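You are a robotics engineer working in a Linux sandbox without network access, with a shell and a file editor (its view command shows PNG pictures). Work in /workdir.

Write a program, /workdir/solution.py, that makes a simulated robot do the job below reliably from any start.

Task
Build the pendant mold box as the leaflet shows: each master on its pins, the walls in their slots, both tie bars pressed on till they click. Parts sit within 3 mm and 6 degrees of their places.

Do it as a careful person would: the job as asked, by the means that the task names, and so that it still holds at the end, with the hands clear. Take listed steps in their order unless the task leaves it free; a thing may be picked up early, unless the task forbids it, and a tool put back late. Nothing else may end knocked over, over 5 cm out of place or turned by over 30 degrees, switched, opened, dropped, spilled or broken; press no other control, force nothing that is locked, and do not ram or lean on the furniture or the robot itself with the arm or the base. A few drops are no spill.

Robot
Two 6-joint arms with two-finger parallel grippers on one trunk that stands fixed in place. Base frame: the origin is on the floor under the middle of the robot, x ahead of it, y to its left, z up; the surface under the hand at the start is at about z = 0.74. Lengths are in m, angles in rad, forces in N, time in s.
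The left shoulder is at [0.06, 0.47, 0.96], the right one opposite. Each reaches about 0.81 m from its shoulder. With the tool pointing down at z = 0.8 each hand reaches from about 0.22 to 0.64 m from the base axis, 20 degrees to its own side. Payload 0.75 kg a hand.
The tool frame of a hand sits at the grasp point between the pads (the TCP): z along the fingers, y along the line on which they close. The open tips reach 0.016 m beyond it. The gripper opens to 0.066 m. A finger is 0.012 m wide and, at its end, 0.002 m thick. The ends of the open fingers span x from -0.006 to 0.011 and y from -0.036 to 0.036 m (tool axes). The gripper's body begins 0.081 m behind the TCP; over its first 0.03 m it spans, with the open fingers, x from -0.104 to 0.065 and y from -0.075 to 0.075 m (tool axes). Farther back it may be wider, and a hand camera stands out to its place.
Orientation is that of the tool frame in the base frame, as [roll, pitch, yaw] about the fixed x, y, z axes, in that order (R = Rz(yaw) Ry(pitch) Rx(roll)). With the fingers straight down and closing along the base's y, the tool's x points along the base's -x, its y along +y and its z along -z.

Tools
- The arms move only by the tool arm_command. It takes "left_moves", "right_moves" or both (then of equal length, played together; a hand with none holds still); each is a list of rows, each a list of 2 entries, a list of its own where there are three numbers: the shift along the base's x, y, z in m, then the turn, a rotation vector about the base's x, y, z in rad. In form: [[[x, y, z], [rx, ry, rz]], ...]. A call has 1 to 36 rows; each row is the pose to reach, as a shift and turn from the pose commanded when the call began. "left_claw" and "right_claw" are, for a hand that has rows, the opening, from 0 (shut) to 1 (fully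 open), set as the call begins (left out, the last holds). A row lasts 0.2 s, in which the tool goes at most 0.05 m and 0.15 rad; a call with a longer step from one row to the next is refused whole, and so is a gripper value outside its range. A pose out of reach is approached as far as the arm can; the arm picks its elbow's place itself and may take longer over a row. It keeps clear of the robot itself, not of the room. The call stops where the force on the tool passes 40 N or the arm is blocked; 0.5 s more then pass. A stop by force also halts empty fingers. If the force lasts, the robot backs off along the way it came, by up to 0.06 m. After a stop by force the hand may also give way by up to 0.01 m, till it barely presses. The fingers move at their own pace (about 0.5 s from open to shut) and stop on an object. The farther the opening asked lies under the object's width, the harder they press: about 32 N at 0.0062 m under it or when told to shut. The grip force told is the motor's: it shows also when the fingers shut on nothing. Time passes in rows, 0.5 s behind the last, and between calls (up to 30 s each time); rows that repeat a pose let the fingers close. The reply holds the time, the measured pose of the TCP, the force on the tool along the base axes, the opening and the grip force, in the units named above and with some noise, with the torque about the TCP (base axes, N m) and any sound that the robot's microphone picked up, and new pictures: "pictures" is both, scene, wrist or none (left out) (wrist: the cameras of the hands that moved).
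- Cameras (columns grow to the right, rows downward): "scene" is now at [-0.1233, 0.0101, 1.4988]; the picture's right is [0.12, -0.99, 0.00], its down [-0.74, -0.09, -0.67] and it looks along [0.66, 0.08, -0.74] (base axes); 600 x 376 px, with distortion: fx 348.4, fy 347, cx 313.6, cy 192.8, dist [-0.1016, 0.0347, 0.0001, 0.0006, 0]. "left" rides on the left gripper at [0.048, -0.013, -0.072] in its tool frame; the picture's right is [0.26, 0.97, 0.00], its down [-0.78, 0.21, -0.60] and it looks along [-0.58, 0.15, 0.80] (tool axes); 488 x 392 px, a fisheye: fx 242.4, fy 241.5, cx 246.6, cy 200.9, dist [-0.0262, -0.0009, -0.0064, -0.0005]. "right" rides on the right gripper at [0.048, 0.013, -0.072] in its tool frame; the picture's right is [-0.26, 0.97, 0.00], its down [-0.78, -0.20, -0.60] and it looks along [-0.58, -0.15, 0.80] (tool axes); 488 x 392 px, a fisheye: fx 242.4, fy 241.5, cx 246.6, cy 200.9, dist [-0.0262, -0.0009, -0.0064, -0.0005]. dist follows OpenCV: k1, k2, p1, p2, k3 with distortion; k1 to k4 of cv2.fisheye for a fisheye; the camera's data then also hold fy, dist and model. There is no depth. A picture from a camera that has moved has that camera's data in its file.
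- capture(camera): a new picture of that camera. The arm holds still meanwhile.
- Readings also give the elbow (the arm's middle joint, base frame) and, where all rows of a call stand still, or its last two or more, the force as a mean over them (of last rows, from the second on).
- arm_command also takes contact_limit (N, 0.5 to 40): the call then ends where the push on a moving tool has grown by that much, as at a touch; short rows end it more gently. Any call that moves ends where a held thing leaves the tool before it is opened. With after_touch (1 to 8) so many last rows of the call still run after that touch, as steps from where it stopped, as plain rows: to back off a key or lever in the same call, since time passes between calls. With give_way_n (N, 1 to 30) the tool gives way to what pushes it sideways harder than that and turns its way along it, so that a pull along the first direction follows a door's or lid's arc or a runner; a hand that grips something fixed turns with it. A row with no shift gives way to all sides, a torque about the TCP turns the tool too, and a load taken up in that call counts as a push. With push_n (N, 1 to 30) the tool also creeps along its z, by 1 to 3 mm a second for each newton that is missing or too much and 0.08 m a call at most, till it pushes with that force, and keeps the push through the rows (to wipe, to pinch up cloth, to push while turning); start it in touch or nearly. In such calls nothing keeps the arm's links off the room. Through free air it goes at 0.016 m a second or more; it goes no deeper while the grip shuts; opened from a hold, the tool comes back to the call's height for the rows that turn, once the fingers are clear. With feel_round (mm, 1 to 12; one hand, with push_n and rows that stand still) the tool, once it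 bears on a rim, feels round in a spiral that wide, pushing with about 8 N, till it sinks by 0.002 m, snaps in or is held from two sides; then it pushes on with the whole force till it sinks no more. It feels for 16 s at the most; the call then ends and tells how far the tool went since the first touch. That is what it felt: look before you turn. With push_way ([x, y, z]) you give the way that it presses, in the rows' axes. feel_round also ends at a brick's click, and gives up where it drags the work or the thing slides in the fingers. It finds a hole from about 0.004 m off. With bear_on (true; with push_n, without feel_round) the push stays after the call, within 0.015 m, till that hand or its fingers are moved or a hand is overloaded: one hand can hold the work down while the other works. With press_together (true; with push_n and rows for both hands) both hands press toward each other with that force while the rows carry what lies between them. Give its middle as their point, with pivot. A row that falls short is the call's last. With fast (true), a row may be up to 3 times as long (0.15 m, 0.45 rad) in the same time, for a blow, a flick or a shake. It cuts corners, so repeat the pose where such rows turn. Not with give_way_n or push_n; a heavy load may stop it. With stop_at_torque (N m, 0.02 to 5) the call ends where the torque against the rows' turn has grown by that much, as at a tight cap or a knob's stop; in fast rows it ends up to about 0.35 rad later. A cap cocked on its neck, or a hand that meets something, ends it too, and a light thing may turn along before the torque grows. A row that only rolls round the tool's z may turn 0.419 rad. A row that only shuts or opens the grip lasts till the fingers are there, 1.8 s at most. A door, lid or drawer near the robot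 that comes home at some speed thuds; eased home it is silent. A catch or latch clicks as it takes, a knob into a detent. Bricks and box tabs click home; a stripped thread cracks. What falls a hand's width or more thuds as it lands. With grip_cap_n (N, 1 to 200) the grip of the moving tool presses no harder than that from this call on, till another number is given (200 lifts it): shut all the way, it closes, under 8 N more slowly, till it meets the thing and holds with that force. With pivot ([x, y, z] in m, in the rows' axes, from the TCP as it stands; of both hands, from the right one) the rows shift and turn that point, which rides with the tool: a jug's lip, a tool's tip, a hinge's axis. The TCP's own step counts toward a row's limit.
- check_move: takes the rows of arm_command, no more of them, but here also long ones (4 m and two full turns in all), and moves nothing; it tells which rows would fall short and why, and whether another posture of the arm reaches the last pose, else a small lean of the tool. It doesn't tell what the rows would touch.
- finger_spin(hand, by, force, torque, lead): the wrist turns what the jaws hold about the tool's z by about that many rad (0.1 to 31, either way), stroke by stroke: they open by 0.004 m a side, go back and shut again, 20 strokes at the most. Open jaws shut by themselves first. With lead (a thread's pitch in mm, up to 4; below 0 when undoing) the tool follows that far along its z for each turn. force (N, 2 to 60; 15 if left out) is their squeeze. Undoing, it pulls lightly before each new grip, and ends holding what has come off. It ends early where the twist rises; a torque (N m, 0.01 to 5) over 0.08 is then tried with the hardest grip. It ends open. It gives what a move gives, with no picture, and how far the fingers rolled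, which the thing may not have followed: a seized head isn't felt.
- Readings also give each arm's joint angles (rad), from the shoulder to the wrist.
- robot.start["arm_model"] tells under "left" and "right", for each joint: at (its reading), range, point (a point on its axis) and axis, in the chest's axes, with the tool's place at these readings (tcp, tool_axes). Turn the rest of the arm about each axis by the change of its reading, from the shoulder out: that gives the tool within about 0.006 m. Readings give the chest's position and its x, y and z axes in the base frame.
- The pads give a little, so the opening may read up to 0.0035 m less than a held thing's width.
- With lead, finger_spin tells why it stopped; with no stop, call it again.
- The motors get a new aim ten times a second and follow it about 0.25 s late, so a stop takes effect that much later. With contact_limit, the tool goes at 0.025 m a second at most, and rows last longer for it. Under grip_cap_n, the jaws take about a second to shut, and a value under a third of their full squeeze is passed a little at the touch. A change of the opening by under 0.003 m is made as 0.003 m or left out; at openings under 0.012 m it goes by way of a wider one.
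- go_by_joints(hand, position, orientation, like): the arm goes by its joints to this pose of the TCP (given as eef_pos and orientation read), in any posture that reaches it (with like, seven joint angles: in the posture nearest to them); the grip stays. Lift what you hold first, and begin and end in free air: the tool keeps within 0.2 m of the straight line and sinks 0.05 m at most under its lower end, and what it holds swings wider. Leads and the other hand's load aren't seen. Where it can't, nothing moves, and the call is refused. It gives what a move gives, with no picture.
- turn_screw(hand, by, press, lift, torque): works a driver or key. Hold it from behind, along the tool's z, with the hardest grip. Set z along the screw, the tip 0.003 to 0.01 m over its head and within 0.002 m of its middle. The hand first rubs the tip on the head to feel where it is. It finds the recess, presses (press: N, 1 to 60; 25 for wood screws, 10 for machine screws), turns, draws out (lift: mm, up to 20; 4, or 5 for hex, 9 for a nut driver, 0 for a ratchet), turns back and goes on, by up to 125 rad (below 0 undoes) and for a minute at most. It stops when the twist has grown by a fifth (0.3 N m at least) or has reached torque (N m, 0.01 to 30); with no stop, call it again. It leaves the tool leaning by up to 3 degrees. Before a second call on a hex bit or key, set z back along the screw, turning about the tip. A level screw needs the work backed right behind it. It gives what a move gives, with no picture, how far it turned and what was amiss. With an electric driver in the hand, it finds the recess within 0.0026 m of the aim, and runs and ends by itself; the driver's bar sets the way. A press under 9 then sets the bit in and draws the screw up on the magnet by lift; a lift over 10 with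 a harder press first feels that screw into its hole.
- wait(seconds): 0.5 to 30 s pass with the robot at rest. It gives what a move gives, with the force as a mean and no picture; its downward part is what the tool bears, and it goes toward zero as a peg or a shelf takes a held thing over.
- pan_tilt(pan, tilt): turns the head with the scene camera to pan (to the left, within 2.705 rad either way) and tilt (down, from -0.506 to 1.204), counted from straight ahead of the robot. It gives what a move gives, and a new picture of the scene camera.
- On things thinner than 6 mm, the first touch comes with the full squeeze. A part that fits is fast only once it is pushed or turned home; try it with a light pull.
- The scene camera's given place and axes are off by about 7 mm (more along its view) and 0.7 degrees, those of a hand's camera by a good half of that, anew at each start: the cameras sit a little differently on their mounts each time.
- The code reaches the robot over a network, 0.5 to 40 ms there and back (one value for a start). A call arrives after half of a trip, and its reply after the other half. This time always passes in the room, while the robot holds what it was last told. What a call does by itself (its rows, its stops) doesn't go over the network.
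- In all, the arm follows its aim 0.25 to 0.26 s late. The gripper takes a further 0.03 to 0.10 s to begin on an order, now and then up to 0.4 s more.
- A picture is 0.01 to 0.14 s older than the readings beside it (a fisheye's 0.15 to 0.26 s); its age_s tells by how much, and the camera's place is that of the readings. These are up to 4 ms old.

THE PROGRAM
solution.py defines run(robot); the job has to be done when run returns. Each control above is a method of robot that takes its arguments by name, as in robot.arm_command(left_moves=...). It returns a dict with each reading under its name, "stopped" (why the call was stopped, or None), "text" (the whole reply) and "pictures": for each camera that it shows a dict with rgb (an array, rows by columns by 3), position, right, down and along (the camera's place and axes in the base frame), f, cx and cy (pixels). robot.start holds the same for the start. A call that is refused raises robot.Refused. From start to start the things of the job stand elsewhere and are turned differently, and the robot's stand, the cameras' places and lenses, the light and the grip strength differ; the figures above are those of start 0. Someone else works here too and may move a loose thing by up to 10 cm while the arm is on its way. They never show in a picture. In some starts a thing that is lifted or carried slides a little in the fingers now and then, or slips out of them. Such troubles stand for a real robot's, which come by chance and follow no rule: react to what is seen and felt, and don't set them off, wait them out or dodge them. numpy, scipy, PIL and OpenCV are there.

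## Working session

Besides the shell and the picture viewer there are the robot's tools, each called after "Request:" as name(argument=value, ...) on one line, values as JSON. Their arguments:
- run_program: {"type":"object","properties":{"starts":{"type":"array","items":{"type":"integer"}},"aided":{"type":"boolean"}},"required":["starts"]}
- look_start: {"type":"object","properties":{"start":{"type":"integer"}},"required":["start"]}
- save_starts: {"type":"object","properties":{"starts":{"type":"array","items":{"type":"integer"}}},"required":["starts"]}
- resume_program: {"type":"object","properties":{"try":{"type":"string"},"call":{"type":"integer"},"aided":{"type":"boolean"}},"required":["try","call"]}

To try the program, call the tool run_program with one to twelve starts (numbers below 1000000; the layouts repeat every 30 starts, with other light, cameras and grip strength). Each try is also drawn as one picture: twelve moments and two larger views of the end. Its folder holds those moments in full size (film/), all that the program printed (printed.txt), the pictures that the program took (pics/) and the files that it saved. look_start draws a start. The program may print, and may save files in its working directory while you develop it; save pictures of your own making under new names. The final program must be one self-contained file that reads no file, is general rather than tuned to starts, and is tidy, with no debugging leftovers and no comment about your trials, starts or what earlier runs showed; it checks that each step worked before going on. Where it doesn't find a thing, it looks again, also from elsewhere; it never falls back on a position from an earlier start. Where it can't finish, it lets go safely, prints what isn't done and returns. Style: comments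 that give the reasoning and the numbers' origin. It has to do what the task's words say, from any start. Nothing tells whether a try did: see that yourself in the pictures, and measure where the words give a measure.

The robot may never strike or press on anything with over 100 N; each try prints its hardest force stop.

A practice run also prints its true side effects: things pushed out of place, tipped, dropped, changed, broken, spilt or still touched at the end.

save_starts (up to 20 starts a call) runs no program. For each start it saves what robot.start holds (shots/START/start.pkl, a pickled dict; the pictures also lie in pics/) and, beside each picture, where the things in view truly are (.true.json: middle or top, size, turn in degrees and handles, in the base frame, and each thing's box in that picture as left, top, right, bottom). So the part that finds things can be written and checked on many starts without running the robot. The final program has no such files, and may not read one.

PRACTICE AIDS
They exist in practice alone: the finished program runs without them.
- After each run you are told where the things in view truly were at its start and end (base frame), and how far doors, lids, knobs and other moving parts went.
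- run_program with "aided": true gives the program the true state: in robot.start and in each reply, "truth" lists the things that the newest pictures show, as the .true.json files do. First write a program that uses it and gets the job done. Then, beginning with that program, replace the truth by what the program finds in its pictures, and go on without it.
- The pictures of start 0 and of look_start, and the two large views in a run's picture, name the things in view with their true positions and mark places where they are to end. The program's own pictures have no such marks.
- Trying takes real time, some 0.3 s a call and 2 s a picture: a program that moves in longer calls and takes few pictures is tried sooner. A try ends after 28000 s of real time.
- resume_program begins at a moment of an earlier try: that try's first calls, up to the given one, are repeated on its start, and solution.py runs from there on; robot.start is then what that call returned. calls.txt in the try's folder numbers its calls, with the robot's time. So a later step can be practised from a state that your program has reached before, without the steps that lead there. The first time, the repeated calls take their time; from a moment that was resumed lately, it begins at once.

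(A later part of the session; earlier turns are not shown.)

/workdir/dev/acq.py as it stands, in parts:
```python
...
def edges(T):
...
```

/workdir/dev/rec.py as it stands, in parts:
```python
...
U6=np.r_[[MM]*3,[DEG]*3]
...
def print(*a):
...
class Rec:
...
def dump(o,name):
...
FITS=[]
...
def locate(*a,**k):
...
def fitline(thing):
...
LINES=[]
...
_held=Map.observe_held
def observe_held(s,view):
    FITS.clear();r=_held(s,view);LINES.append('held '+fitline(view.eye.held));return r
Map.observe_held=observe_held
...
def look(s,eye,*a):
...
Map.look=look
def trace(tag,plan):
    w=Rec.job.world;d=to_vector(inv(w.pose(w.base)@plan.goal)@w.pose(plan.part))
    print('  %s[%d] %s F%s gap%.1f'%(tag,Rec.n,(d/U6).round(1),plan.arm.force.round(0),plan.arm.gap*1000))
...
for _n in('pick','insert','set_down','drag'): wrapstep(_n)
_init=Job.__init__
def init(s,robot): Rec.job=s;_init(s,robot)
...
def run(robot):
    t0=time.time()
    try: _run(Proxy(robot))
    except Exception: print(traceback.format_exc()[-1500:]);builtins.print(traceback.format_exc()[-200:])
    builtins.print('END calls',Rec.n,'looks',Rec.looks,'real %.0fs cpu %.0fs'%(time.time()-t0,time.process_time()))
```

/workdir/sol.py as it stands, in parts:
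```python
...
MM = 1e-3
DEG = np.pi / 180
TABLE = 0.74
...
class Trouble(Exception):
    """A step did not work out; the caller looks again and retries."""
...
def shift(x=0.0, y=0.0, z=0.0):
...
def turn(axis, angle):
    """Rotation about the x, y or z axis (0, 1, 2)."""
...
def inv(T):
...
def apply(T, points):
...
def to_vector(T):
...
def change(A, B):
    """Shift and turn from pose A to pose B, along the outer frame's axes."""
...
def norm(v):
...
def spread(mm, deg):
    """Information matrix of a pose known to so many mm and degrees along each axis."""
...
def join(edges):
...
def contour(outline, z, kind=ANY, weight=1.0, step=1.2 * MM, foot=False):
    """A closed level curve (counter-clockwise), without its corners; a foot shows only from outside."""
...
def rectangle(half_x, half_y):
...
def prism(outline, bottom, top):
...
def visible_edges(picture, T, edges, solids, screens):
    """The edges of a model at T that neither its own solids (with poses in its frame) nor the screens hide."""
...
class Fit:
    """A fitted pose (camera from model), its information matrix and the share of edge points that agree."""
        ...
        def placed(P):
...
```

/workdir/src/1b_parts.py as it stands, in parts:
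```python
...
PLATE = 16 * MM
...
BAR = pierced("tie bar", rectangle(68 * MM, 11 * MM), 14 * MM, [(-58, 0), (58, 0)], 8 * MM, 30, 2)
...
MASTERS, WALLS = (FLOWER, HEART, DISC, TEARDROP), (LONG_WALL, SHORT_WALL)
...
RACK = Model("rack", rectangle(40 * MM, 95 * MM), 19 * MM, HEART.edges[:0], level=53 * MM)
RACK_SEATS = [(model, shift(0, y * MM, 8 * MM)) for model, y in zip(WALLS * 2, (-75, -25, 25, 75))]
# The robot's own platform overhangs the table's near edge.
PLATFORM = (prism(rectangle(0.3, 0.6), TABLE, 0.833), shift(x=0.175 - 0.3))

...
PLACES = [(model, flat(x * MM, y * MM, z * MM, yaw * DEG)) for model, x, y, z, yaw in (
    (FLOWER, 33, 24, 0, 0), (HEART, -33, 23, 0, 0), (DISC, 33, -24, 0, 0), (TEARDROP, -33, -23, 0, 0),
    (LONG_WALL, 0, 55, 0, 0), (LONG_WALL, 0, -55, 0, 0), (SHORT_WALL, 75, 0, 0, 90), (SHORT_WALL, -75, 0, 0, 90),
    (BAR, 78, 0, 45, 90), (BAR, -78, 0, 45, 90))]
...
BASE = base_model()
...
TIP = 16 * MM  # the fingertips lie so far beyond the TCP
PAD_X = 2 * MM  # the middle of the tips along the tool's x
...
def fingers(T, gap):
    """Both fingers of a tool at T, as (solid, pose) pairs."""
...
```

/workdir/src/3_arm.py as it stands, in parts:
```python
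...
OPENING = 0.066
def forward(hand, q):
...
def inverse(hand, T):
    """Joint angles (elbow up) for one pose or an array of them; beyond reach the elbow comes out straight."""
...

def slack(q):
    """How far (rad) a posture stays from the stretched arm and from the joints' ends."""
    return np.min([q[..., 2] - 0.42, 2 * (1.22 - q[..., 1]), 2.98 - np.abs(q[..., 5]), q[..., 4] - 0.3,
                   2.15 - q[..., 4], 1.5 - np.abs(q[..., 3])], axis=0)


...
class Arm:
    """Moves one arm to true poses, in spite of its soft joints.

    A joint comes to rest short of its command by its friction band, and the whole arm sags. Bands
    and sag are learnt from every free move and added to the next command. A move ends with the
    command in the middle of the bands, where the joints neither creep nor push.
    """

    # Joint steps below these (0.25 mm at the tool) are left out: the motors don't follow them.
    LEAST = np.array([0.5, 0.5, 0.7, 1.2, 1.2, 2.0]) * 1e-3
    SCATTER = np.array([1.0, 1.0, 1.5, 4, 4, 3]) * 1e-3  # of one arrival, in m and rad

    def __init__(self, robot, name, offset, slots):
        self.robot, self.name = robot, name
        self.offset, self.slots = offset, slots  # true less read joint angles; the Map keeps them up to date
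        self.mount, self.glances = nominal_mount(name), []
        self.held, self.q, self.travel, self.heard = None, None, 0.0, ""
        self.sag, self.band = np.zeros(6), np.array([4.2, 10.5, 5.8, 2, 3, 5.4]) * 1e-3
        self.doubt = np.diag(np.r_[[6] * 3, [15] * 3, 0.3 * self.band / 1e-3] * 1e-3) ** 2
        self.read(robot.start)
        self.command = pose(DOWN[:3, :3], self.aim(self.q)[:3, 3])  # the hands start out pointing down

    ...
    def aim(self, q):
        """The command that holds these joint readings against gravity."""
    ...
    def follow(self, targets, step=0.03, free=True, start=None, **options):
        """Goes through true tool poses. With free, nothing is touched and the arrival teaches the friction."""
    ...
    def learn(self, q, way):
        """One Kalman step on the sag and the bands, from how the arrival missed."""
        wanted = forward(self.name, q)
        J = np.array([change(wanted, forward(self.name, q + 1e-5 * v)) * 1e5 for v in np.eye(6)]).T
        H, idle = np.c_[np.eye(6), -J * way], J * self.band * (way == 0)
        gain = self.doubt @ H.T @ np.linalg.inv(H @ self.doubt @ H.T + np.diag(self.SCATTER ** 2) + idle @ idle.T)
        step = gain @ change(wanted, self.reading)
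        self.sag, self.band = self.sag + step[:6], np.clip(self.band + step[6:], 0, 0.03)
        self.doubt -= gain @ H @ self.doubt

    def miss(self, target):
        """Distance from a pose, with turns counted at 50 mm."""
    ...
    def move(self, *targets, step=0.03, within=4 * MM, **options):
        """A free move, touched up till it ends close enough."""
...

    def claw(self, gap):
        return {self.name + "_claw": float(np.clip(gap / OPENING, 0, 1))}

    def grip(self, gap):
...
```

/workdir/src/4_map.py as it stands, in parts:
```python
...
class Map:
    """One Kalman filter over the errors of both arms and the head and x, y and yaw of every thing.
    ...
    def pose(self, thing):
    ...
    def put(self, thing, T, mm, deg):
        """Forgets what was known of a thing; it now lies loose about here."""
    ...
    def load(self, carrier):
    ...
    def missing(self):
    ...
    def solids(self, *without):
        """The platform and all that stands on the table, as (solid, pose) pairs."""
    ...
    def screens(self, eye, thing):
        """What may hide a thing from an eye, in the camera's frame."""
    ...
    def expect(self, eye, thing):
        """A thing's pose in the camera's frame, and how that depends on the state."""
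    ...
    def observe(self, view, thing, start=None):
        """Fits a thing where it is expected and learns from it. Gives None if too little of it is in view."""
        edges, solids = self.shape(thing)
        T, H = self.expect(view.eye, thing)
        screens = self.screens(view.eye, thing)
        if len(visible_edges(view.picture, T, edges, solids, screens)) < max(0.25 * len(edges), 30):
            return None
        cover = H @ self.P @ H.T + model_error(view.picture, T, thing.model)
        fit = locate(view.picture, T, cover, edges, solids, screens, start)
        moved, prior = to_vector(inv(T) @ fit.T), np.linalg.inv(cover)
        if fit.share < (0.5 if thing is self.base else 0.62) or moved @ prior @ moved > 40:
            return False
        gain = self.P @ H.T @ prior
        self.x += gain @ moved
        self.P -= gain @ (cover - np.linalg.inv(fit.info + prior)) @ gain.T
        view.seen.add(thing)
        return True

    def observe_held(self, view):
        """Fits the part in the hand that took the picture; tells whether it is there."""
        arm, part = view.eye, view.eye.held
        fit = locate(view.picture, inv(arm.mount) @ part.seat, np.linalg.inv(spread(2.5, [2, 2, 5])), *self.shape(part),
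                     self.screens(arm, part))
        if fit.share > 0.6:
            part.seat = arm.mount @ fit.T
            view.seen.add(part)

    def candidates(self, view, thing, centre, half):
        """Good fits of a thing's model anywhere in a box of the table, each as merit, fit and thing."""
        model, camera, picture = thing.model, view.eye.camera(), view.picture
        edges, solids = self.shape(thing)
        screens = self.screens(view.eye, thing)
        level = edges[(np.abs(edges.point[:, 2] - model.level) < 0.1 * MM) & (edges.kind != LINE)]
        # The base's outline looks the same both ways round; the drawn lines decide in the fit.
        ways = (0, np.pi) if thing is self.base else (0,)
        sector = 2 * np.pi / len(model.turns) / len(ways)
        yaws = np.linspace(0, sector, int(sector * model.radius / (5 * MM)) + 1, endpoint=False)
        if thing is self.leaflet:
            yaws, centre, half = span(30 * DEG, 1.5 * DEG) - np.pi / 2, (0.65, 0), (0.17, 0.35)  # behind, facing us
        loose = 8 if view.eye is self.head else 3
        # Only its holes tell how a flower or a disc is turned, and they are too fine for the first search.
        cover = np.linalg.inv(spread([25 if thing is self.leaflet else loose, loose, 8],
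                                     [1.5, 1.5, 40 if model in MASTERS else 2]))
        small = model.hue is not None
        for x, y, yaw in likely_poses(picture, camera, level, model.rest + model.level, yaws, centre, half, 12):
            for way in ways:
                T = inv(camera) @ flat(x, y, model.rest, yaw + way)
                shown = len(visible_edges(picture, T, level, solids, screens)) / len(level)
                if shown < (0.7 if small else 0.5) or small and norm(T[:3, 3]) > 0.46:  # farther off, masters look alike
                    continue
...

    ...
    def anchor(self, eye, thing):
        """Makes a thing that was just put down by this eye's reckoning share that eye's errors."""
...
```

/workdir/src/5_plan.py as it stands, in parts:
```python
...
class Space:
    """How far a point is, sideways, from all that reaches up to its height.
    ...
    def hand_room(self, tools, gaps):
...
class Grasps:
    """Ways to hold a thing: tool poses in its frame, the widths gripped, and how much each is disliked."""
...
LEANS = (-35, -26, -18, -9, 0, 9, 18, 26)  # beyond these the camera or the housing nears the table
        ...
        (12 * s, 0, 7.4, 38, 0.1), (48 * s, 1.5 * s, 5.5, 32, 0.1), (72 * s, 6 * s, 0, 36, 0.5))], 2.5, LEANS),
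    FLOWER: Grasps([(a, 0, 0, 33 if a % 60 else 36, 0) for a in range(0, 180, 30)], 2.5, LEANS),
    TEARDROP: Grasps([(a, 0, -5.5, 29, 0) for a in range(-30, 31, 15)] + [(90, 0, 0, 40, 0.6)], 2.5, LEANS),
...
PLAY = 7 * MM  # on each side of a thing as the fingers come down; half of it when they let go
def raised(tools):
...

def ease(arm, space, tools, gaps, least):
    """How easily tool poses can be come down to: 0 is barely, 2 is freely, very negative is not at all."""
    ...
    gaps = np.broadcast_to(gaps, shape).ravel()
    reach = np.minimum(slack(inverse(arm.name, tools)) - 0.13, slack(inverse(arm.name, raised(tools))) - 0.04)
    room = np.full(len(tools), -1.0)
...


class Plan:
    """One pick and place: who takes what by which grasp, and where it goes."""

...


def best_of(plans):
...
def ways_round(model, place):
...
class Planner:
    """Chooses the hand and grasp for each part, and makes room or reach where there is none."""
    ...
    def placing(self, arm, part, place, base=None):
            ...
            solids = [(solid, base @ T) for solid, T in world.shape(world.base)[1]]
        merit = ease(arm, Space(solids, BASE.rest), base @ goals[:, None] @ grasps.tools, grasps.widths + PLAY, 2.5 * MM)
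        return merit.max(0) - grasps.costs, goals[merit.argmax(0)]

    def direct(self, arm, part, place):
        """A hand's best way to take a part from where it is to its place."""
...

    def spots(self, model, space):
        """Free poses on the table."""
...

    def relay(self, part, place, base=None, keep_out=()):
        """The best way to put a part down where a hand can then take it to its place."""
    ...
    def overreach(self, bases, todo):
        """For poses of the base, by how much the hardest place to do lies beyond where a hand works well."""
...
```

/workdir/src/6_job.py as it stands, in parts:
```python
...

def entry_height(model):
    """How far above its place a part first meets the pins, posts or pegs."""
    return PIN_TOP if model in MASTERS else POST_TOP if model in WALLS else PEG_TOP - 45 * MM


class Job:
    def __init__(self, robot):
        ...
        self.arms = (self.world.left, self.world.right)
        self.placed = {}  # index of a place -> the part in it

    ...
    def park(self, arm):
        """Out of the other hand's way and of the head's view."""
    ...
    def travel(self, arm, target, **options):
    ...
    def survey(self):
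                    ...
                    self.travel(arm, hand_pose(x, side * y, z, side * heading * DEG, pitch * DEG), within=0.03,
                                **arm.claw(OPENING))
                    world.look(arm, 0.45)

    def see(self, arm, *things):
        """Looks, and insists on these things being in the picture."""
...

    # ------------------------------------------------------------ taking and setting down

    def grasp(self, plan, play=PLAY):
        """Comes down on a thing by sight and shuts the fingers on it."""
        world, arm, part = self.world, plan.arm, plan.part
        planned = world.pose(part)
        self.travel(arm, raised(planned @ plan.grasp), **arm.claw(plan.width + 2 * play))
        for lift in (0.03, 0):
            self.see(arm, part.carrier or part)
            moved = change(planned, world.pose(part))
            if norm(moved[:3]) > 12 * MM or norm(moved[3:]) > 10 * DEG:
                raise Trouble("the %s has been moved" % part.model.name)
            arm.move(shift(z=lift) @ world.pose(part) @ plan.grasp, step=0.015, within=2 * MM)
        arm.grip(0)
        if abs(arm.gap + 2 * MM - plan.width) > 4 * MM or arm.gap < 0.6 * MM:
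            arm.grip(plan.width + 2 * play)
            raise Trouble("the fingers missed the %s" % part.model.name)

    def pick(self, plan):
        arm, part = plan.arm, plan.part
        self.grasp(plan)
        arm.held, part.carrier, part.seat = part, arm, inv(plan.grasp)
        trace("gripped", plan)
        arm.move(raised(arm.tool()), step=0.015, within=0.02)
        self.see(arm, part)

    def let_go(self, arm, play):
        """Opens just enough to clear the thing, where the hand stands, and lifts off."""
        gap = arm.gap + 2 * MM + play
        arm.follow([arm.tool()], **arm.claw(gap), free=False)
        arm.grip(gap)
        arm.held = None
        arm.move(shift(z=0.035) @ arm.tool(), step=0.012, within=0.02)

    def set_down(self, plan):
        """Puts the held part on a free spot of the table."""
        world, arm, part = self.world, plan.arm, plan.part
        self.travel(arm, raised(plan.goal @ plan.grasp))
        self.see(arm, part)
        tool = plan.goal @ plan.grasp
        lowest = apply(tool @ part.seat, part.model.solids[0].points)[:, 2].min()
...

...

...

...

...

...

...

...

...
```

View /workdir/v/a.png

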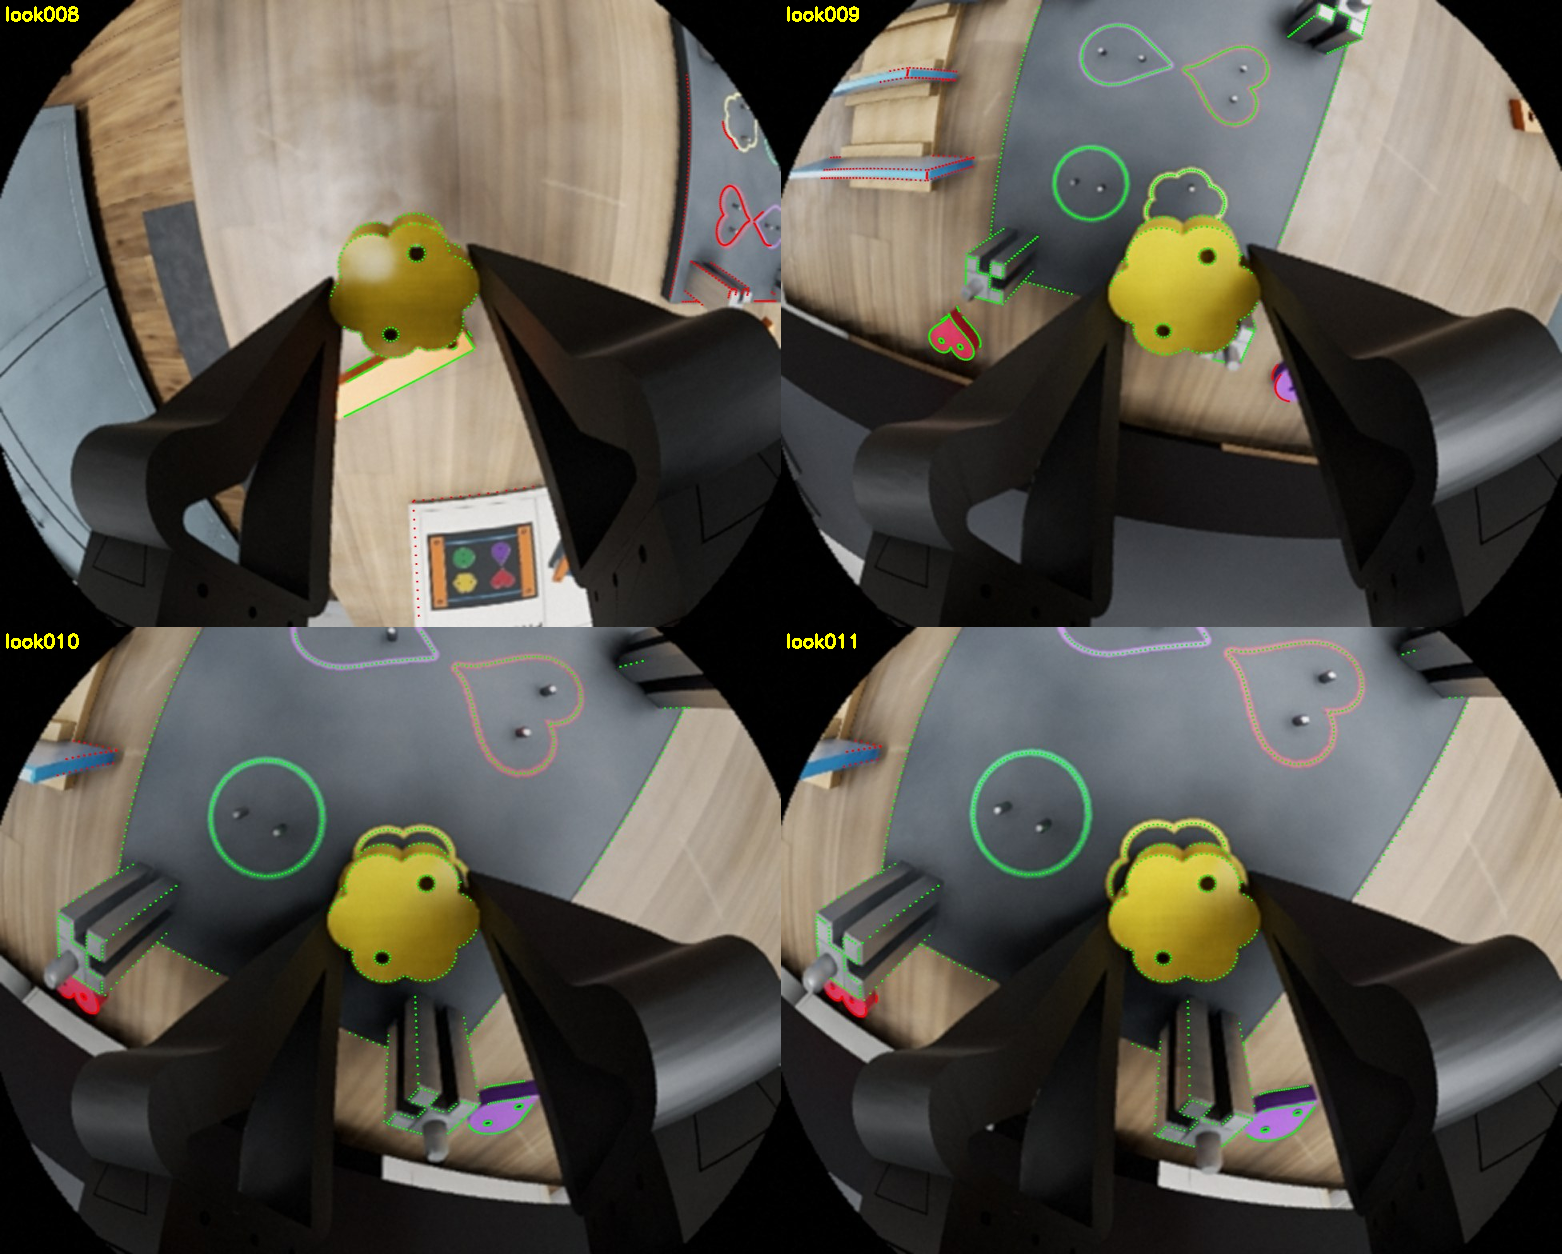

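```bash
cd /workdir && python - <<'E'
p='src/3_arm.py';s=open(p).read()
s=s.replace('''def slack(q):''','''def jacobian(hand, q):
    return np.array([change(forward(hand, q), forward(hand, q + 1e-5 * v)) * 1e5 for v in np.eye(6)]).T


def slack(q):''')
s=s.replace('''        wanted = forward(self.name, q)
        J = np.array([change(wanted, forward(self.name, q + 1e-5 * v)) * 1e5 for v in np.eye(6)]).T
''','''        wanted, J = forward(self.name, q), jacobian(self.name, q)
''')
s=s.replace('''    SCATTER = np''','''    STIFFNESS = np.array([86, 400, 340, 20, 60, 20])  # N m / rad
    SCATTER = np''')
s=s.replace('''    def claw(self, gap):''','''    def press(self, force):
        """Pushes straight down from where it stands. A command straight below would push sideways as well."""
        lead = -force * jacobian(self.name, self.q)[2] / self.STIFFNESS
        lead += self.band * np.clip(lead / self.band.clip(1e-4), -1, 1)
        self.send([self.aim(self.q + s * lead) for s in (0.6, 0.8, 1, 1, 1)])

    def claw(self, gap):''')
open(p,'w').write(s)

p='src/4_map.py';s=open(p).read()
s=s.replace("< max(0.25 * len(edges), 30):","< np.clip(0.25 * len(edges), 30, 200):")
old=s[s.index("    def observe_held"):s.index("    def candidates")]
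new='''    def observe_held(self, view):
        """Fits the part in the hand that took the picture."""
        arm, part = view.eye, view.eye.held
        T, screens, (edges, solids) = inv(arm.mount) @ part.seat, self.screens(arm, part), self.shape(part)
        fit = locate(view.picture, T, np.linalg.inv(spread(2.5, [2, 2, 5])), edges, solids, screens)
        if fit.share < 0.8:  # it may have slid between the pads, or swung about the line on which they close
            pads = inv(shift(PAD_X, 0, TIP - 5 * MM) @ turn(0, np.pi / 2)) @ part.seat
            slid = locate(view.picture, T @ inv(pads), np.linalg.inv(spread([5, 5, 1], [2, 2, 12])), edges.moved(pads),
                          [(solid, pads) for solid, _ in solids], screens)
            if slid.share > fit.share + 0.08:
                fit = Fit(slid.T @ pads, None, slid.count, slid.share)
        if fit.share > 0.55:
            part.seat = arm.mount @ fit.T
            view.seen.add(part)

    def sits(self, view, part):
        """Whether the picture shows a part of the base's load within 2.5 mm of its seat; None if it hardly shows."""
        T, screens, (edges, solids) = self.expect(view.eye, part)[0], self.screens(view.eye, part), self.shape(part)
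        if len(visible_edges(view.picture, T, edges, solids, screens)) < 25:
            return None
        fit = locate(view.picture, T, np.linalg.inv(spread(1.0, [1, 1, 2])), edges, solids, screens)
        top = contour(part.model.outline, part.model.height).point
        return fit.share > 0.55 and norm(apply(inv(T) @ fit.T, top) - top).max() < 2.5 * MM

'''
s=s.replace(old,new)
open(p,'w').write(s)

p='src/5_plan.py';s=open(p).read()
s=s.replace("FLOWER: Grasps([(a, 0, 0, 33 if a % 60 else 36, 0) for a in range(0, 180, 30)], 2.5, LEANS),",
 "FLOWER: Grasps([(a, 0, 0, 33, 0) if a % 60 else (a, 0, 0, 36, 1) for a in range(0, 180, 30)], 2.5, LEANS),")
old=s[s.index("def ease("):s.index("class Plan:")]
new='''def backed(tools):
    """Where the hand takes its last look before it slides onto a thing along its fingers."""
    return tools @ shift(z=-0.03)


def platform_room(tools, gaps):
    """The robot refuses to come near its platform, and it goes by readings that are some mm off."""
    points = Space.HAND + Space.OPENS * gaps[:, None, None]
    room = []
    for poses, underside in ((tools, 0.773), (backed(tools), TABLE)):
        x, z = ((points * poses[:, None, k, :3]).sum(-1) + poses[:, k, 3:] for k in (0, 2))
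        room.append(np.hypot(np.maximum(x - PLATFORM_EDGE, 0), z - np.clip(z, underside, PLATFORM_TOP)).min(1))
    return np.minimum(*room) - 11 * MM


def ease(arm, space, tools, gaps, least):
    """How easily tool poses can be come down to: 0 is barely, 2 is freely, very negative is not at all."""
    shape, tools = tools.shape[:-2], tools.reshape(-1, 4, 4)
    gaps = np.broadcast_to(gaps, shape).ravel()
    reach = np.minimum(slack(inverse(arm.name, tools)) - 0.13, slack(inverse(arm.name, raised(tools))) - 0.04)
    room = np.full(len(tools), -1.0)
    room[reach > 0] = space.hand_room(tools[reach > 0], gaps[reach > 0]) - least
    near = (room >= 0) & (tools[:, 0, 3] < 0.34)
    room[near] = np.minimum(room[near], platform_room(tools[near], gaps[near]))
    merit = np.sqrt(np.clip(reach / 0.35, 0, 1)) + np.sqrt(np.clip(room / (9 * MM), 0, 1))
    for T in arm.failures:  # what went wrong once is tried in another way
        merit -= np.exp(-(norm(tools[:, :3, 3] - T[:3, 3]) / 0.03) ** 2 - 4 * ((tools - T)[:, :3, :3] ** 2).sum((1, 2)))
    return np.where(room >= 0, merit, -100).reshape(shape)


'''
s=s.replace(old,new)
s=s.replace('''        merit = ease(arm, Space(solids, BASE.rest), base @ goals[:, None] @ grasps.tools, grasps.widths + PLAY, 2.5 * MM)
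''','''        space, tools = Space(solids, BASE.rest), base @ goals[:, None] @ grasps.tools
        merit = np.minimum(*(ease(arm, space, tools, grasps.widths + more, 2.5 * MM) for more in (0, PLAY)))
''')
s=s.replace('''    def spots(self''','''    def onward(self, arm, goals, floor):
        """The best of these poses for the part in a hand, as it is held now: merit and index."""
        tools = goals @ inv(arm.held.seat)
        merit = ease(arm, Space(self.world.solids(), floor), tools, arm.gap + PLAY, 1.0 * MM, 0.06)
        merit -= norm(goals[:, :2, 3] - arm.tool()[:2, 3])
        return merit.max(), merit.argmax()

    def spots(self''')
s=s.replace("def ease(arm, space, tools, gaps, least):","def ease(arm, space, tools, gaps, least, spare=0.13):")
s=s.replace("slack(inverse(arm.name, tools)) - 0.13, slack(inverse(arm.name, raised(tools))) - 0.04)","slack(inverse(arm.name, tools)), slack(inverse(arm.name, raised(tools))) + 0.09) - spare")
open(p,'w').write(s)

p='src/1b_parts.py';s=open(p).read()
s=s.replace("PLATFORM = (prism(rectangle(0.3, 0.6), TABLE, 0.833), shift(x=0.175 - 0.3))","PLATFORM_EDGE, PLATFORM_TOP = 0.175, 0.833\nPLATFORM = (prism(rectangle(0.3, 0.6), TABLE, PLATFORM_TOP), shift(x=PLATFORM_EDGE - 0.3))")
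open(p,'w').write(s)
p='src/3_arm.py';s=open(p).read()
s=s.replace('self.held, self.q, self.travel, self.heard = None, None, 0.0, ""','self.held, self.q, self.travel, self.heard, self.failures = None, None, 0.0, "", []')
open(p,'w').write(s)

p='src/6_job.py';s=open(p).read()
s=s.replace("**arm.claw(OPENING))","**({} if arm.held else arm.claw(OPENING)))")
s=s[:s.index("    # ------------------------------------------------------------ taking and")]+'''    # ------------------------------------------------------------ taking and setting down

    def grasp(self, plan, play=PLAY):
        """Comes down on a thing by sight and shuts the fingers on it."""
        world, arm, part = self.world, plan.arm, plan.part
        planned, whole = world.pose(part), part.carrier or part

        def tool():
            moved = change(planned, world.pose(part))
            if not whole.known or norm(moved[:3]) > 15 * MM or norm(moved[3:]) > 12 * DEG:
                raise Trouble("the %s has been moved" % part.model.name)
            return world.pose(part) @ plan.grasp

        self.travel(arm, raised(backed(tool())), **arm.claw(plan.width + 2 * play))
        world.look(arm)
        above = backed(tool())
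        arm.failures.append(tool())
        arm.move(above, step=0.02, within=3 * MM)
        self.see(arm, whole)
        arm.move(tool(), step=0.012, within=2 * MM)
        arm.grip(0)
        if abs(arm.gap + 1.5 * MM - plan.width) > 4 * MM or arm.gap < EMPTY:
            arm.grip(plan.width + 2 * play)
            raise Trouble("the fingers missed the %s" % part.model.name)
        arm.failures.pop()

    def pick(self, plan):
        arm, part = plan.arm, plan.part
        self.grasp(plan)
        # Out of a slot it has to go straight up; off the table it goes back the way the hand came.
        way = [] if part.carrier else [backed(arm.tool())]
        arm.held, part.carrier, part.seat = part, arm, inv(plan.grasp)
        arm.move(*way, raised(way[0] if way else arm.tool()), step=0.015, within=0.02)
        self.see(arm, part)

    def let_go(self, arm, play):
        """Opens just enough to clear the thing, with no strain on it, and lifts off."""
        arm.follow([arm.tool()], free=False)
        arm.held = None
        arm.grip(arm.gap + 2 * MM + play)
        arm.move(backed(arm.tool()), step=0.012, within=0.02)

    def set_down(self, arm, tool):
        """Puts the held part on the table, with the hand at about this pose."""
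        world, part = self.world, arm.held
        self.travel(arm, raised(backed(tool)))
        world.look(arm)
        tool = shift(z=TABLE - apply(tool @ part.seat, part.model.solids[0].points)[:, 2].min()) @ tool
        arm.move(backed(tool), shift(z=5 * MM) @ tool, step=0.015)
        arm.follow([shift(z=-2 * MM) @ tool], step=0.004, free=False)
        world.put(part, world.pose(part), 3, 5)
        world.anchor(arm, part)
        self.let_go(arm, 2 * PLAY)
        self.see(arm, part)

    def drag(self, plan, poses):
        """Pulls the base along by a post."""
        world, arm = self.world, plan.arm
        self.grasp(plan, 12 * MM)
        grasp = inv(poses[0]) @ arm.tool()
        arm.follow(list(poses[::-2][::-1] @ grasp), step=0.012, free=False)
        world.put(world.base, arm.tool() @ inv(plan.grasp), 8, 7)
        world.anchor(arm, world.base)
        self.let_go(arm, 20 * MM)
        arm.move(raised(arm.tool()), within=0.02)
        self.see(arm, world.base)

    # ------------------------------------------------------------ putting parts in

    def insert(self, arm, carrier, seat, entry):
        """Sets the held part into its seat on the base or the rack, and presses it home."""
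        world, part = self.world, arm.held
        witnesses = [part] + [carrier] * (carrier is world.base)

        def tool_at(height):
            return shift(z=height) @ world.pose(carrier) @ seat @ inv(part.seat)

        def height():
            return world.pose(part)[2, 3] - (world.pose(carrier) @ seat)[2, 3]

        planned = tool_at(0)
        self.travel(arm, raised(planned))
        self.see(arm, *witnesses)
        for _ in range(3):
            for lift in (12, 4, 4, 4):
                if norm(change(planned, tool_at(0))[:3]) > 15 * MM:
                    raise Trouble("the %s or its place has moved" % part.model.name)
                arm.move(tool_at(entry + lift * MM), step=0.015, within=0.4 * lift * MM)
                self.see(arm, *witnesses)
                if arm.miss(tool_at(entry + 4 * MM)) < 2.5 * MM:
                    break
            trace("hover", arm, carrier, seat)
            arm.follow([tool_at(entry + 2 * MM), tool_at(entry - 6 * MM)], step=0.003, free=False)
            trace("down", arm, carrier, seat)
            if height() > entry - 3.5 * MM:  # it stands on the rim
                arm.send([arm.command] * 2, push_n=8, feel_round=4, push_way=[0, 0, -1])
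                trace("felt", arm, carrier, seat)
            if height() < entry - 3.5 * MM:
                arm.follow([shift(z=-height() - 2 * MM) @ arm.tool()], step=0.006, free=False)
                if self.press_home(arm, height, carrier, seat):
                    part.carrier, part.seat = carrier, seat
                    return self.let_go(arm, PLAY)
            arm.follow([shift(z=entry + 6 * MM - height()) @ arm.tool()], step=0.006, free=False)
        arm.failures.append(planned)
        raise Trouble("the %s did not go in" % part.model.name)

    def press_home(self, arm, height, carrier, seat):
        if arm.held.model is not BAR:
            arm.press(6)
            trace("seated", arm, carrier, seat)
            return height() < 2.5 * MM
        for force in (10, 15, 20, 25, 30, 35):
            arm.press(force)
            trace("press%d" % force, arm, carrier, seat)
            if "snap" in arm.heard or "click" in arm.heard:
                return True
        return False

    def build_in(self, arm, k, seat):
        world, part = self.world, arm.held
        arm.heard = ""
        self.insert(arm, world.base, seat, entry_height(part.model))
        self.placed[k] = part
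        if world.sits(self.see(arm, world.base), part) is False:
            print("does not sit", part.model.name)

    # ------------------------------------------------------------ deciding what comes next

    def bring_base_near(self):
        plan, poses, in_the_way = self.planner.drag(self.todo())
        if plan.merit < -20:
            raise Trouble("there is no room to pull the base within reach")
        if not in_the_way:
            self.drags += 1
            return self.drag(plan, poses)
        part, margin = in_the_way[0], prism(rectangle(0.115, 0.095), -PLATE, 0)
        keep_out = [(BASE.solids[0], T) for T in poses[::2]] + [(solid, plan.goal) for solid in BASE.solids + [margin]]
        self.pass_on(self.planner.relay(part, next(T for model, T in PLACES if model is part.model), plan.goal, keep_out))

    def pass_on(self, plan):
        if plan.merit < -20:
            raise Trouble("no hand can take the %s" % plan.part.model.name)
        self.pick(plan)
        self.set_down(plan.arm, plan.goal @ plan.grasp)

    def deliver(self, arm):
        """Goes on with a part that is still in the hand after a setback: to its place, or back for a new grip."""
        world, model, todo = self.world, arm.held.model, self.todo()
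        if model is PLACES[todo[0]][0]:
            options = [(k, seat) for k in todo if PLACES[k][0] is model for seat in ways_round(*PLACES[k])]
            merit, best = self.planner.onward(arm, world.pose(world.base) @ [seat for _, seat in options], BASE.rest)
            if merit > -0.5:
                return self.build_in(arm, *options[best])
        if model in WALLS:
            seats = [seat for kind, slot in RACK_SEATS for seat in ways_round(kind, slot) if kind is model and all(
                norm(slot[:3, 3] - other.seat[:3, 3]) > 0.01 for other in world.load(world.rack))]
            _, best = self.planner.onward(arm, world.pose(world.rack) @ seats, TABLE + RACK.height)
            return self.insert(arm, world.rack, seats[best], RACK.height - seats[best][2, 3])
        spots = self.planner.spots(model, Space(world.solids()))
        self.set_down(arm, spots[self.planner.onward(arm, spots, TABLE)[1]] @ inv(arm.held.seat))

    def recover(self):
        """After a setback: finds out what the hands hold, and lifts them clear."""
        for arm in self.arms:
            lost = arm.held is not None and arm.gap < EMPTY
            if lost:
                arm.held.known, arm.held.carrier, arm.held = False, None, None
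                self.robot.wait(seconds=2)  # till it has come to rest
            if arm.tool()[2, 3] < raised(arm.tool())[2, 3] - 0.01:
                arm.follow([raised(arm.tool())], step=0.012)
            if lost:
                arm.grip(OPENING)
                self.world.look(arm)

    def step(self):
        world, planner, todo = self.world, self.planner, self.todo()
        if world.missing():
            self.survey()
        if world.missing():
            raise RuntimeError("missing " + str([t.model.name for t in world.missing()]))
        for arm in self.arms:
            if arm.held:
                return self.deliver(arm)
        if planner.overreach(world.pose(world.base)[None], todo)[0] > 4 * MM * self.drags:
            return self.bring_base_near()
        model = PLACES[todo[0]][0]
        parts = [part for part in world.things if part.model is model and part not in self.placed.values()]
        plans = {k: best_of(planner.direct(arm, part, PLACES[k][1]) for part in parts for arm in self.arms)
                 for k in todo if PLACES[k][0] is model}
        # Of two like places, the harder wall goes first, while there is a choice; of the bars, the easier.
        k = (min if model in WALLS else max)(plans, key=lambda k: plans[k].merit)
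        if plans[k].merit > (-20 if model in WALLS else 1.5):
            self.pick(plans[k])
            self.build_in(plans[k].arm, k, plans[k].goal)
        elif model in WALLS:
            self.bring_base_near()
        else:
            self.pass_on(best_of(planner.relay(part, PLACES[k][1]) for part in parts))


def run(robot):
    job = Job(robot)
    job.survey()
    job.planner = Planner(job.world)
    troubles = 0
    for _ in range(40):
        if job.todo() and troubles < 8:
            try:
                job.step()
            except Trouble:
                troubles += 1
                job.recover()
    for arm in job.arms:
        job.park(arm)
'''
s=s.replace("        self.placed = {}  # index","        self.drags = 0\n        self.placed = {}  # index")
s=s.replace("\n\ndef entry_height","EMPTY = 0.7 * MM  # shut on nothing the fingers read 0, on a wall at least 1.5 mm\n\n\ndef entry_height")
open(p,'w').write(s)

p='dev/rec.py';s=open(p).read()
old=s[s.index("def trace("):s.index("_init=Job")]
new='''def trace(tag,arm,carrier,seat):
    w=Rec.job.world;d=to_vector(inv(w.pose(carrier)@seat)@w.pose(arm.held))
    print('  %s[%d] %s F%s gap%.1f'%(tag,Rec.n,(d/U6).round(1),arm.force.round(0),arm.gap*1000))
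def wrapstep(name):
    f=getattr(Job,name)
    def g(s,plan,*a,**k):
        if isinstance(plan,Arm): print('%s[%d] %s %s'%(name.upper(),Rec.n,plan.name,plan.held.model.name))
        else: print('%s[%d] %s %s at %s merit %.1f lean %.0f width %.0f'%(name.upper(),Rec.n,plan.arm.name,plan.part.model.name,s.world.pose(plan.part)[:2,3].round(3),plan.merit,np.arccos(-plan.grasp[2,2])/DEG,plan.width*1000))
        return f(s,plan,*a,**k)
    setattr(Job,name,g)
for _n in('pick','insert','set_down','drag','deliver'): wrapstep(_n)
_survey=Job.survey
def survey(s): print('SURVEY[%d]'%Rec.n,[t.model.name for t in s.world.missing()][:4]);return _survey(s)
Job.survey=survey
_sits=Map.sits
def sits(s,view,part):
    FITS.clear();r=_sits(s,view,part);print('  sits',r,fitline(part));return r
Map.sits=sits
CALLS=[]
_read=Arm.read
def read(s,rep): _read(s,rep);s.torque=np.array(rep[s.name+'_wrist_torque'])
Arm.read=read
_send=Arm.send
def send(s,commands,**o):
    r=_send(s,commands,**o);CALLS.append((Rec.n,s.name,r,s.command,s.reading,s.force,s.torque,s.sag,s.band,s.gap,o));return r
Arm.send=send
'''
s=s.replace(old,new)
s=s.replace("FITS.clear();r=_held(s,view);LINES.append('held '+fitline(view.eye.held));return r","""FITS.clear();p=view.eye.held;old=p.seat;r=_held(s,view)
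    LINES.append('held %s sh%s d%s'%(p.model.name[:5],'/'.join('%.2f'%f[2].share for f in FITS),(to_vector(inv(old)@p.seat)/U6).round(1)));return r""")
s=s.replace("    builtins.print('END calls',","    pickle.dump(CALLS,open('calls.pkl','wb'))\n    builtins.print('END placed',len(Rec.job.placed),'calls',")
open(p,'w').write(s)
E
./build.sh dev/rec.py && python -c "import solution" && python dev/t14.py 16 10 5
```

```text
16 7s over -93 fl/r 3.8 l>7.4 he/l 3.9 di/r 3.6 te/r 3.4 lo/l 4.0 lo/l 3.9 sh/l 4.0 sh/l 3.9 ti/r 3.6 ti/l 3.6
10 10s over 0 DRAG r 1cm -0° m1.2 over -2 fl/r 3.5 r>8.2 he/r 3.9 di/r 3.5 te/r 3.3 lo/r -98.0 lo/r 2.6 sh/l 3.2 sh/l 3.1 r>8.1 ti/l 3.0 ti/r 3.4
5 12s over 31 DRAG l 10cm -27° m0.1 over -0 fl/l 2.9 he/l 3.5 di/l 3.3 r>9.0 te/l 4.0 lo/l 3.2 lo/l 3.5 sh/l 3.3 sh/l 3.9 r>8.9 ti/r 3.3 ti/l 3.4
```

Request:
run_program(starts=[16,0,9,12,24,26])

```text
start 16: the program ran to its end; ended at 109 s after 44 calls; force stops 0; side effects: none; picture: runs/017_start16/film.png
truly, at the start (base frame, m): mold box base middle [0.347, 0.072, 0.776], turned 179.0 degrees; heart master middle [0.197, 0.178, 0.746], turned 90.0 degrees; flower master middle [0.383, -0.166, 0.746], turned 161.0 degrees; teardrop master middle [0.232, -0.053, 0.746], turned -110.0 degrees; disc master middle [0.246, -0.167, 0.746], turned 56.0 degrees; long mold wall middle [0.309, 0.238, 0.77], turned -87.0 degrees; short mold wall middle [0.359, 0.241, 0.77], turned -87.0 degrees; long mold wall middle [0.409, 0.243, 0.77], turned -87.0 degrees; short mold wall middle [0.459, 0.246, 0.77], turned -87.0 degrees; tie bar middle [0.493, -0.195, 0.747], turned -149.0 degrees; tie bar middle [0.506, 0.09, 0.747], turned -150.0 degrees; wall rack middle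 [0.384, 0.242, 0.749], turned -87.0 degrees; pendant mold box leaflet middle [0.71, 0.041, 0.873], turned -85.0 degrees
truly, at the end (base frame, m): mold box base middle [0.347, 0.072, 0.776], turned 180.0 degrees; flower master middle [0.314, 0.049, 0.762], turned 179.0 degrees; teardrop master middle [0.232, -0.053, 0.746], turned -110.0 degrees; disc master middle [0.246, -0.167, 0.746], turned 56.0 degrees; long mold wall middle [0.309, 0.238, 0.77], turned -87.0 degrees; short mold wall middle [0.359, 0.241, 0.77], turned -87.0 degrees; long mold wall middle [0.409, 0.243, 0.77], turned -87.0 degrees; short mold wall middle [0.459, 0.246, 0.77], turned -87.0 degrees; tie bar middle [0.493, -0.195, 0.747], turned -149.0 degrees; tie bar middle [0.506, 0.09, 0.747], turned -150.0 degrees; wall rack middle [0.384, 0.242, 0.749], turned -87.0 degrees
END placed 1 calls 44 looks 12 real 129s cpu 30s

start 0: the program ran to its end; ended at 821 s after 425 calls; force stops 0; side effects: none; picture: runs/017_start0/film.png
truly, at the start (base frame, m): mold box base middle [0.521, 0.095, 0.776], turned 18.0 degrees; heart master middle [0.318, -0.134, 0.746], turned 96.0 degrees; flower master middle [0.368, -0.248, 0.746], turned 166.0 degrees; teardrop master middle [0.463, -0.062, 0.746], turned -5.0 degrees; disc master middle [0.391, -0.11, 0.746], turned 73.0 degrees; long mold wall middle [0.351, 0.287, 0.77], turned -92.0 degrees; short mold wall middle [0.401, 0.286, 0.77], turned -92.0 degrees; long mold wall middle [0.451, 0.284, 0.77], turned -92.0 degrees; short mold wall middle [0.501, 0.283, 0.77], turned -92.0 degrees; tie bar middle [0.298, 0.062, 0.747], turned -47.0 degrees; tie bar middle [0.566, -0.168, 0.747], turned 97.0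 degrees; wall rack middle [0.426, 0.285, 0.749], turned -92.0 degrees
truly, at the end (base frame, m): mold box base middle [0.505, 0.108, 0.776], turned 12.0 degrees; heart master middle [0.468, 0.124, 0.762], turned 12.0 degrees; flower master middle [0.532, 0.139, 0.762], turned -168.0 degrees; teardrop master middle [0.478, 0.079, 0.762], turned 12.0 degrees; disc master middle [0.542, 0.092, 0.762], turned 12.0 degrees; long mold wall middle [0.516, 0.055, 0.778], turned -168.0 degrees; short mold wall middle [0.578, 0.124, 0.778], turned 102.0 degrees; long mold wall middle [0.494, 0.162, 0.778], turned 12.0 degrees; short mold wall middle [0.431, 0.092, 0.778], turned 102.0 degrees; tie bar middle [0.428, 0.092, 0.808], turned -168.0 degrees; tie bar middle [0.581, 0.125, 0.808], turned -168.0 degrees; wall rack middle [0.423, 0.285, 0.749], turned -92.0 degrees
END placed 10 calls 425 looks 106 real 721s cpu 74s

start 9: the program ran to its end; ended at 651 s after 325 calls; force stops 1, the hardest at 54 N; side effects: mb bar is still touched; picture: runs/017_start9/film.png
truly, at the start (base frame, m): mold box base middle [0.387, 0.086, 0.776], turned -166.0 degrees; heart master middle [0.267, -0.055, 0.746], turned -94.0 degrees; flower master middle [0.346, -0.054, 0.745], turned 142.0 degrees; teardrop master middle [0.443, -0.093, 0.746], turned 140.0 degrees; disc master middle [0.341, -0.122, 0.746], turned -146.0 degrees; long mold wall middle [0.33, 0.283, 0.77], turned -62.0 degrees; short mold wall middle [0.374, 0.306, 0.77], turned -62.0 degrees; long mold wall middle [0.418, 0.329, 0.77], turned -62.0 degrees; short mold wall middle [0.463, 0.353, 0.77], turned -62.0 degrees; tie bar middle [0.403, -0.202, 0.747], turned 5.0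 degrees; tie bar middle [0.515, -0.146, 0.747], turned 170.0 degrees; wall rack middle [0.396, 0.318, 0.749], turned -62.0 degrees; pendant mold box leaflet middle [0.69, -0.004, 0.873], turned -90.0 degrees
truly, at the end (base frame, m): mold box base middle [0.383, 0.089, 0.776], turned -165.0 degrees; heart master middle [0.422, 0.076, 0.761], turned -167.0 degrees; flower master middle [0.358, 0.057, 0.762], turned -165.0 degrees; teardrop master middle [0.409, 0.12, 0.762], turned -165.0 degrees; disc master middle [0.345, 0.104, 0.762], turned -165.0 degrees; long mold wall middle [0.369, 0.142, 0.778], turned -165.0 degrees; short mold wall middle [0.456, 0.109, 0.778], turned 105.0 degrees; long mold wall middle [0.398, 0.036, 0.778], turned -165.0 degrees; short mold wall middle [0.311, 0.07, 0.778], turned 105.0 degrees; tie bar middle [0.458, 0.11, 0.809], turned 15.0 degrees; tie bar middle [0.308, 0.069, 0.808], turned -165.0 degrees; wall rack middle [0.395, 0.317, 0.749], turned -62.0 degrees; pendant mold box leaflet middle [0.69, -0.004, 0.873], turned -90.0 degrees
           ~~~~~~~~~~~~^^
Refused: row 1 steps farther than a row can; nothing moved

END placed 9 calls 325 looks 88 real 588s cpu 66s

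start 12: the program ran to its end; ended at 444 s after 215 calls; force stops 0; side effects: none; picture: runs/017_start12/film.png
truly, at the start (base frame, m): mold box base middle [0.423, 0.103, 0.776], turned -111.0 degrees; heart master middle [0.422, -0.236, 0.746], turned -112.0 degrees; flower master middle [0.503, -0.201, 0.746], turned -35.0 degrees; teardrop master middle [0.344, -0.102, 0.746], turned 96.0 degrees; disc master middle [0.421, -0.156, 0.746], turned -102.0 degrees; long mold wall middle [0.302, 0.336, 0.77], turned -98.0 degrees; short mold wall middle [0.351, 0.329, 0.77], turned -98.0 degrees; long mold wall middle [0.401, 0.322, 0.77], turned -98.0 degrees; short mold wall middle [0.45, 0.315, 0.77], turned -98.0 degrees; tie bar middle [0.572, -0.13, 0.747], turned -76.0 degrees; tie bar middle [0.461, -0.061, 0.747], turned 89.0 degrees; wall rack middle [0.376, 0.325, 0.749], turned -98.0 degrees; pendant mold box leaflet middle [0.679, 0.161, 0.873], turned -94.0 degrees
truly, at the end (base frame, m): mold box base middle [0.421, 0.101, 0.776], turned -111.0 degrees; heart master middle [0.455, 0.123, 0.762], turned -111.0 degrees; flower master middle [0.432, 0.062, 0.762], turned -112.0 degrees; teardrop master middle [0.412, 0.14, 0.762], turned -111.0 degrees; disc master middle [0.387, 0.079, 0.762], turned 68.0 degrees; long mold wall middle [0.301, 0.336, 0.77], turned -98.0 degrees; short mold wall middle [0.351, 0.329, 0.77], turned -98.0 degrees; long mold wall middle [0.472, 0.081, 0.778], turned 69.0 degrees; short mold wall middle [0.45, 0.315, 0.77], turned -98.0 degrees; tie bar middle [0.572, -0.13, 0.747], turned -76.0 degrees; tie bar middle [0.461, -0.061, 0.747], turned 89.0 degrees; pendant mold box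 leaflet middle [0.679, 0.161, 0.873], turned -94.0 degrees; wall rack middle [0.376, 0.325, 0.749], turned -98.0 degrees
~~~^^^^^^^^^^^^^^^^^^^^^^^^^^^^^^^^^^
  File "solution.py", line 776, in follow
    raise Trouble("a pose is out of the %s arm's reach" % self.name)
sol.Trouble: a pose is out of the left arm's reach

END placed 5 calls 215 looks 57 real 432s cpu 56s

start 24: the program ran to its end; ended at 722 s after 361 calls; force stops 0; side effects: mb bar is still touched; picture: runs/017_start24/film.png
truly, at the start (base frame, m): mold box base middle [0.528, 0.153, 0.776], turned 8.0 degrees; heart master middle [0.37, 0.126, 0.746], turned -37.0 degrees; flower master middle [0.366, -0.01, 0.746], turned -44.0 degrees; teardrop master middle [0.376, -0.187, 0.746], turned 176.0 degrees; disc master middle [0.556, 0.021, 0.746], turned 126.0 degrees; long mold wall middle [0.321, 0.311, 0.77], turned -63.0 degrees; short mold wall middle [0.365, 0.334, 0.77], turned -63.0 degrees; long mold wall middle [0.41, 0.357, 0.77], turned -63.0 degrees; short mold wall middle [0.454, 0.379, 0.77], turned -63.0 degrees; tie bar middle [0.404, -0.098, 0.747], turned -67.0 degrees; tie bar middle [0.594, -0.126, 0.747], turned -166.0 degrees; wall rack middle [0.387, 0.345, 0.749], turned -63.0 degrees
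truly, at the end (base frame, m): mold box base middle [0.523, 0.154, 0.776], turned 10.0 degrees; heart master middle [0.486, 0.171, 0.761], turned 10.0 degrees; flower master middle [0.551, 0.184, 0.761], turned 10.0 degrees; teardrop master middle [0.494, 0.126, 0.762], turned 10.0 degrees; disc master middle [0.559, 0.136, 0.762], turned -172.0 degrees; long mold wall middle [0.513, 0.208, 0.778], turned 10.0 degrees; short mold wall middle [0.449, 0.141, 0.778], turned 100.0 degrees; long mold wall middle [0.532, 0.1, 0.778], turned -170.0 degrees; short mold wall middle [0.596, 0.167, 0.778], turned 100.0 degrees; tie bar middle [0.446, 0.141, 0.809], turned 10.0 degrees; tie bar middle [0.599, 0.168, 0.809], turned -170.0 degrees; pendant mold box leaflet middle [0.773, 0.045, 0.873], turned -97.0 degrees; wall rack middle [0.385, 0.345, 0.749], turned -63.0 degrees
           ~~~~~~~~~~~~^^
Refused: row 1 steps farther than a row can; nothing moved

END placed 9 calls 361 looks 96 real 650s cpu 75s

start 26: the program ran to its end; ended at 660 s after 306 calls; force stops 2, the hardest at 53 N; side effects: mb bar is still touched; picture: runs/017_start26/film.png
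truly, at the start (base frame, m): mold box base middle [0.483, 0.075, 0.776], turned -89.0 degrees; heart master middle [0.515, -0.106, 0.746], turned 25.0 degrees; flower master middle [0.294, -0.037, 0.746], turned -129.0 degrees; teardrop master middle [0.338, 0.056, 0.746], turned 12.0 degrees; disc master middle [0.294, -0.217, 0.746], turned -65.0 degrees; long mold wall middle [0.299, 0.335, 0.77], turned -122.0 degrees; short mold wall middle [0.341, 0.308, 0.77], turned -122.0 degrees; long mold wall middle [0.383, 0.282, 0.77], turned -122.0 degrees; short mold wall middle [0.425, 0.255, 0.77], turned -122.0 degrees; tie bar middle [0.299, -0.123, 0.747], turned 113.0 degrees; tie bar middle [0.444, -0.118, 0.747], turned -2.0 degrees; wall rack middle [0.362, 0.295, 0.749], turned -122.0 degrees
truly, at the end (base frame, m): mold box base middle [0.473, 0.082, 0.776], turned -87.0 degrees; heart master middle [0.49, 0.123, 0.762], turned -136.0 degrees; flower master middle [0.499, 0.049, 0.762], turned -87.0 degrees; teardrop master middle [0.448, 0.113, 0.762], turned -88.0 degrees; disc master middle [0.451, 0.047, 0.762], turned 93.0 degrees; long mold wall middle [0.418, 0.078, 0.778], turned -87.0 degrees; short mold wall middle [0.477, 0.006, 0.778], turned -177.0 degrees; long mold wall middle [0.528, 0.084, 0.778], turned 93.0 degrees; short mold wall middle [0.47, 0.156, 0.778], turned 3.0 degrees; tie bar middle [0.476, 0.003, 0.809], turned -87.0 degrees; tie bar middle [0.444, -0.118, 0.747], turned -2.0 degrees; wall rack middle [0.357, 0.298, 0.749], turned -122.0 degrees; pendant mold box leaflet middle [0.798, 0.049, 0.873], turned -102.0 degrees
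           ~~~~~~~~~~~~^^
Refused: row 1 steps farther than a row can; nothing moved

END placed 8 calls 306 looks 82 real 592s cpu 87s
```

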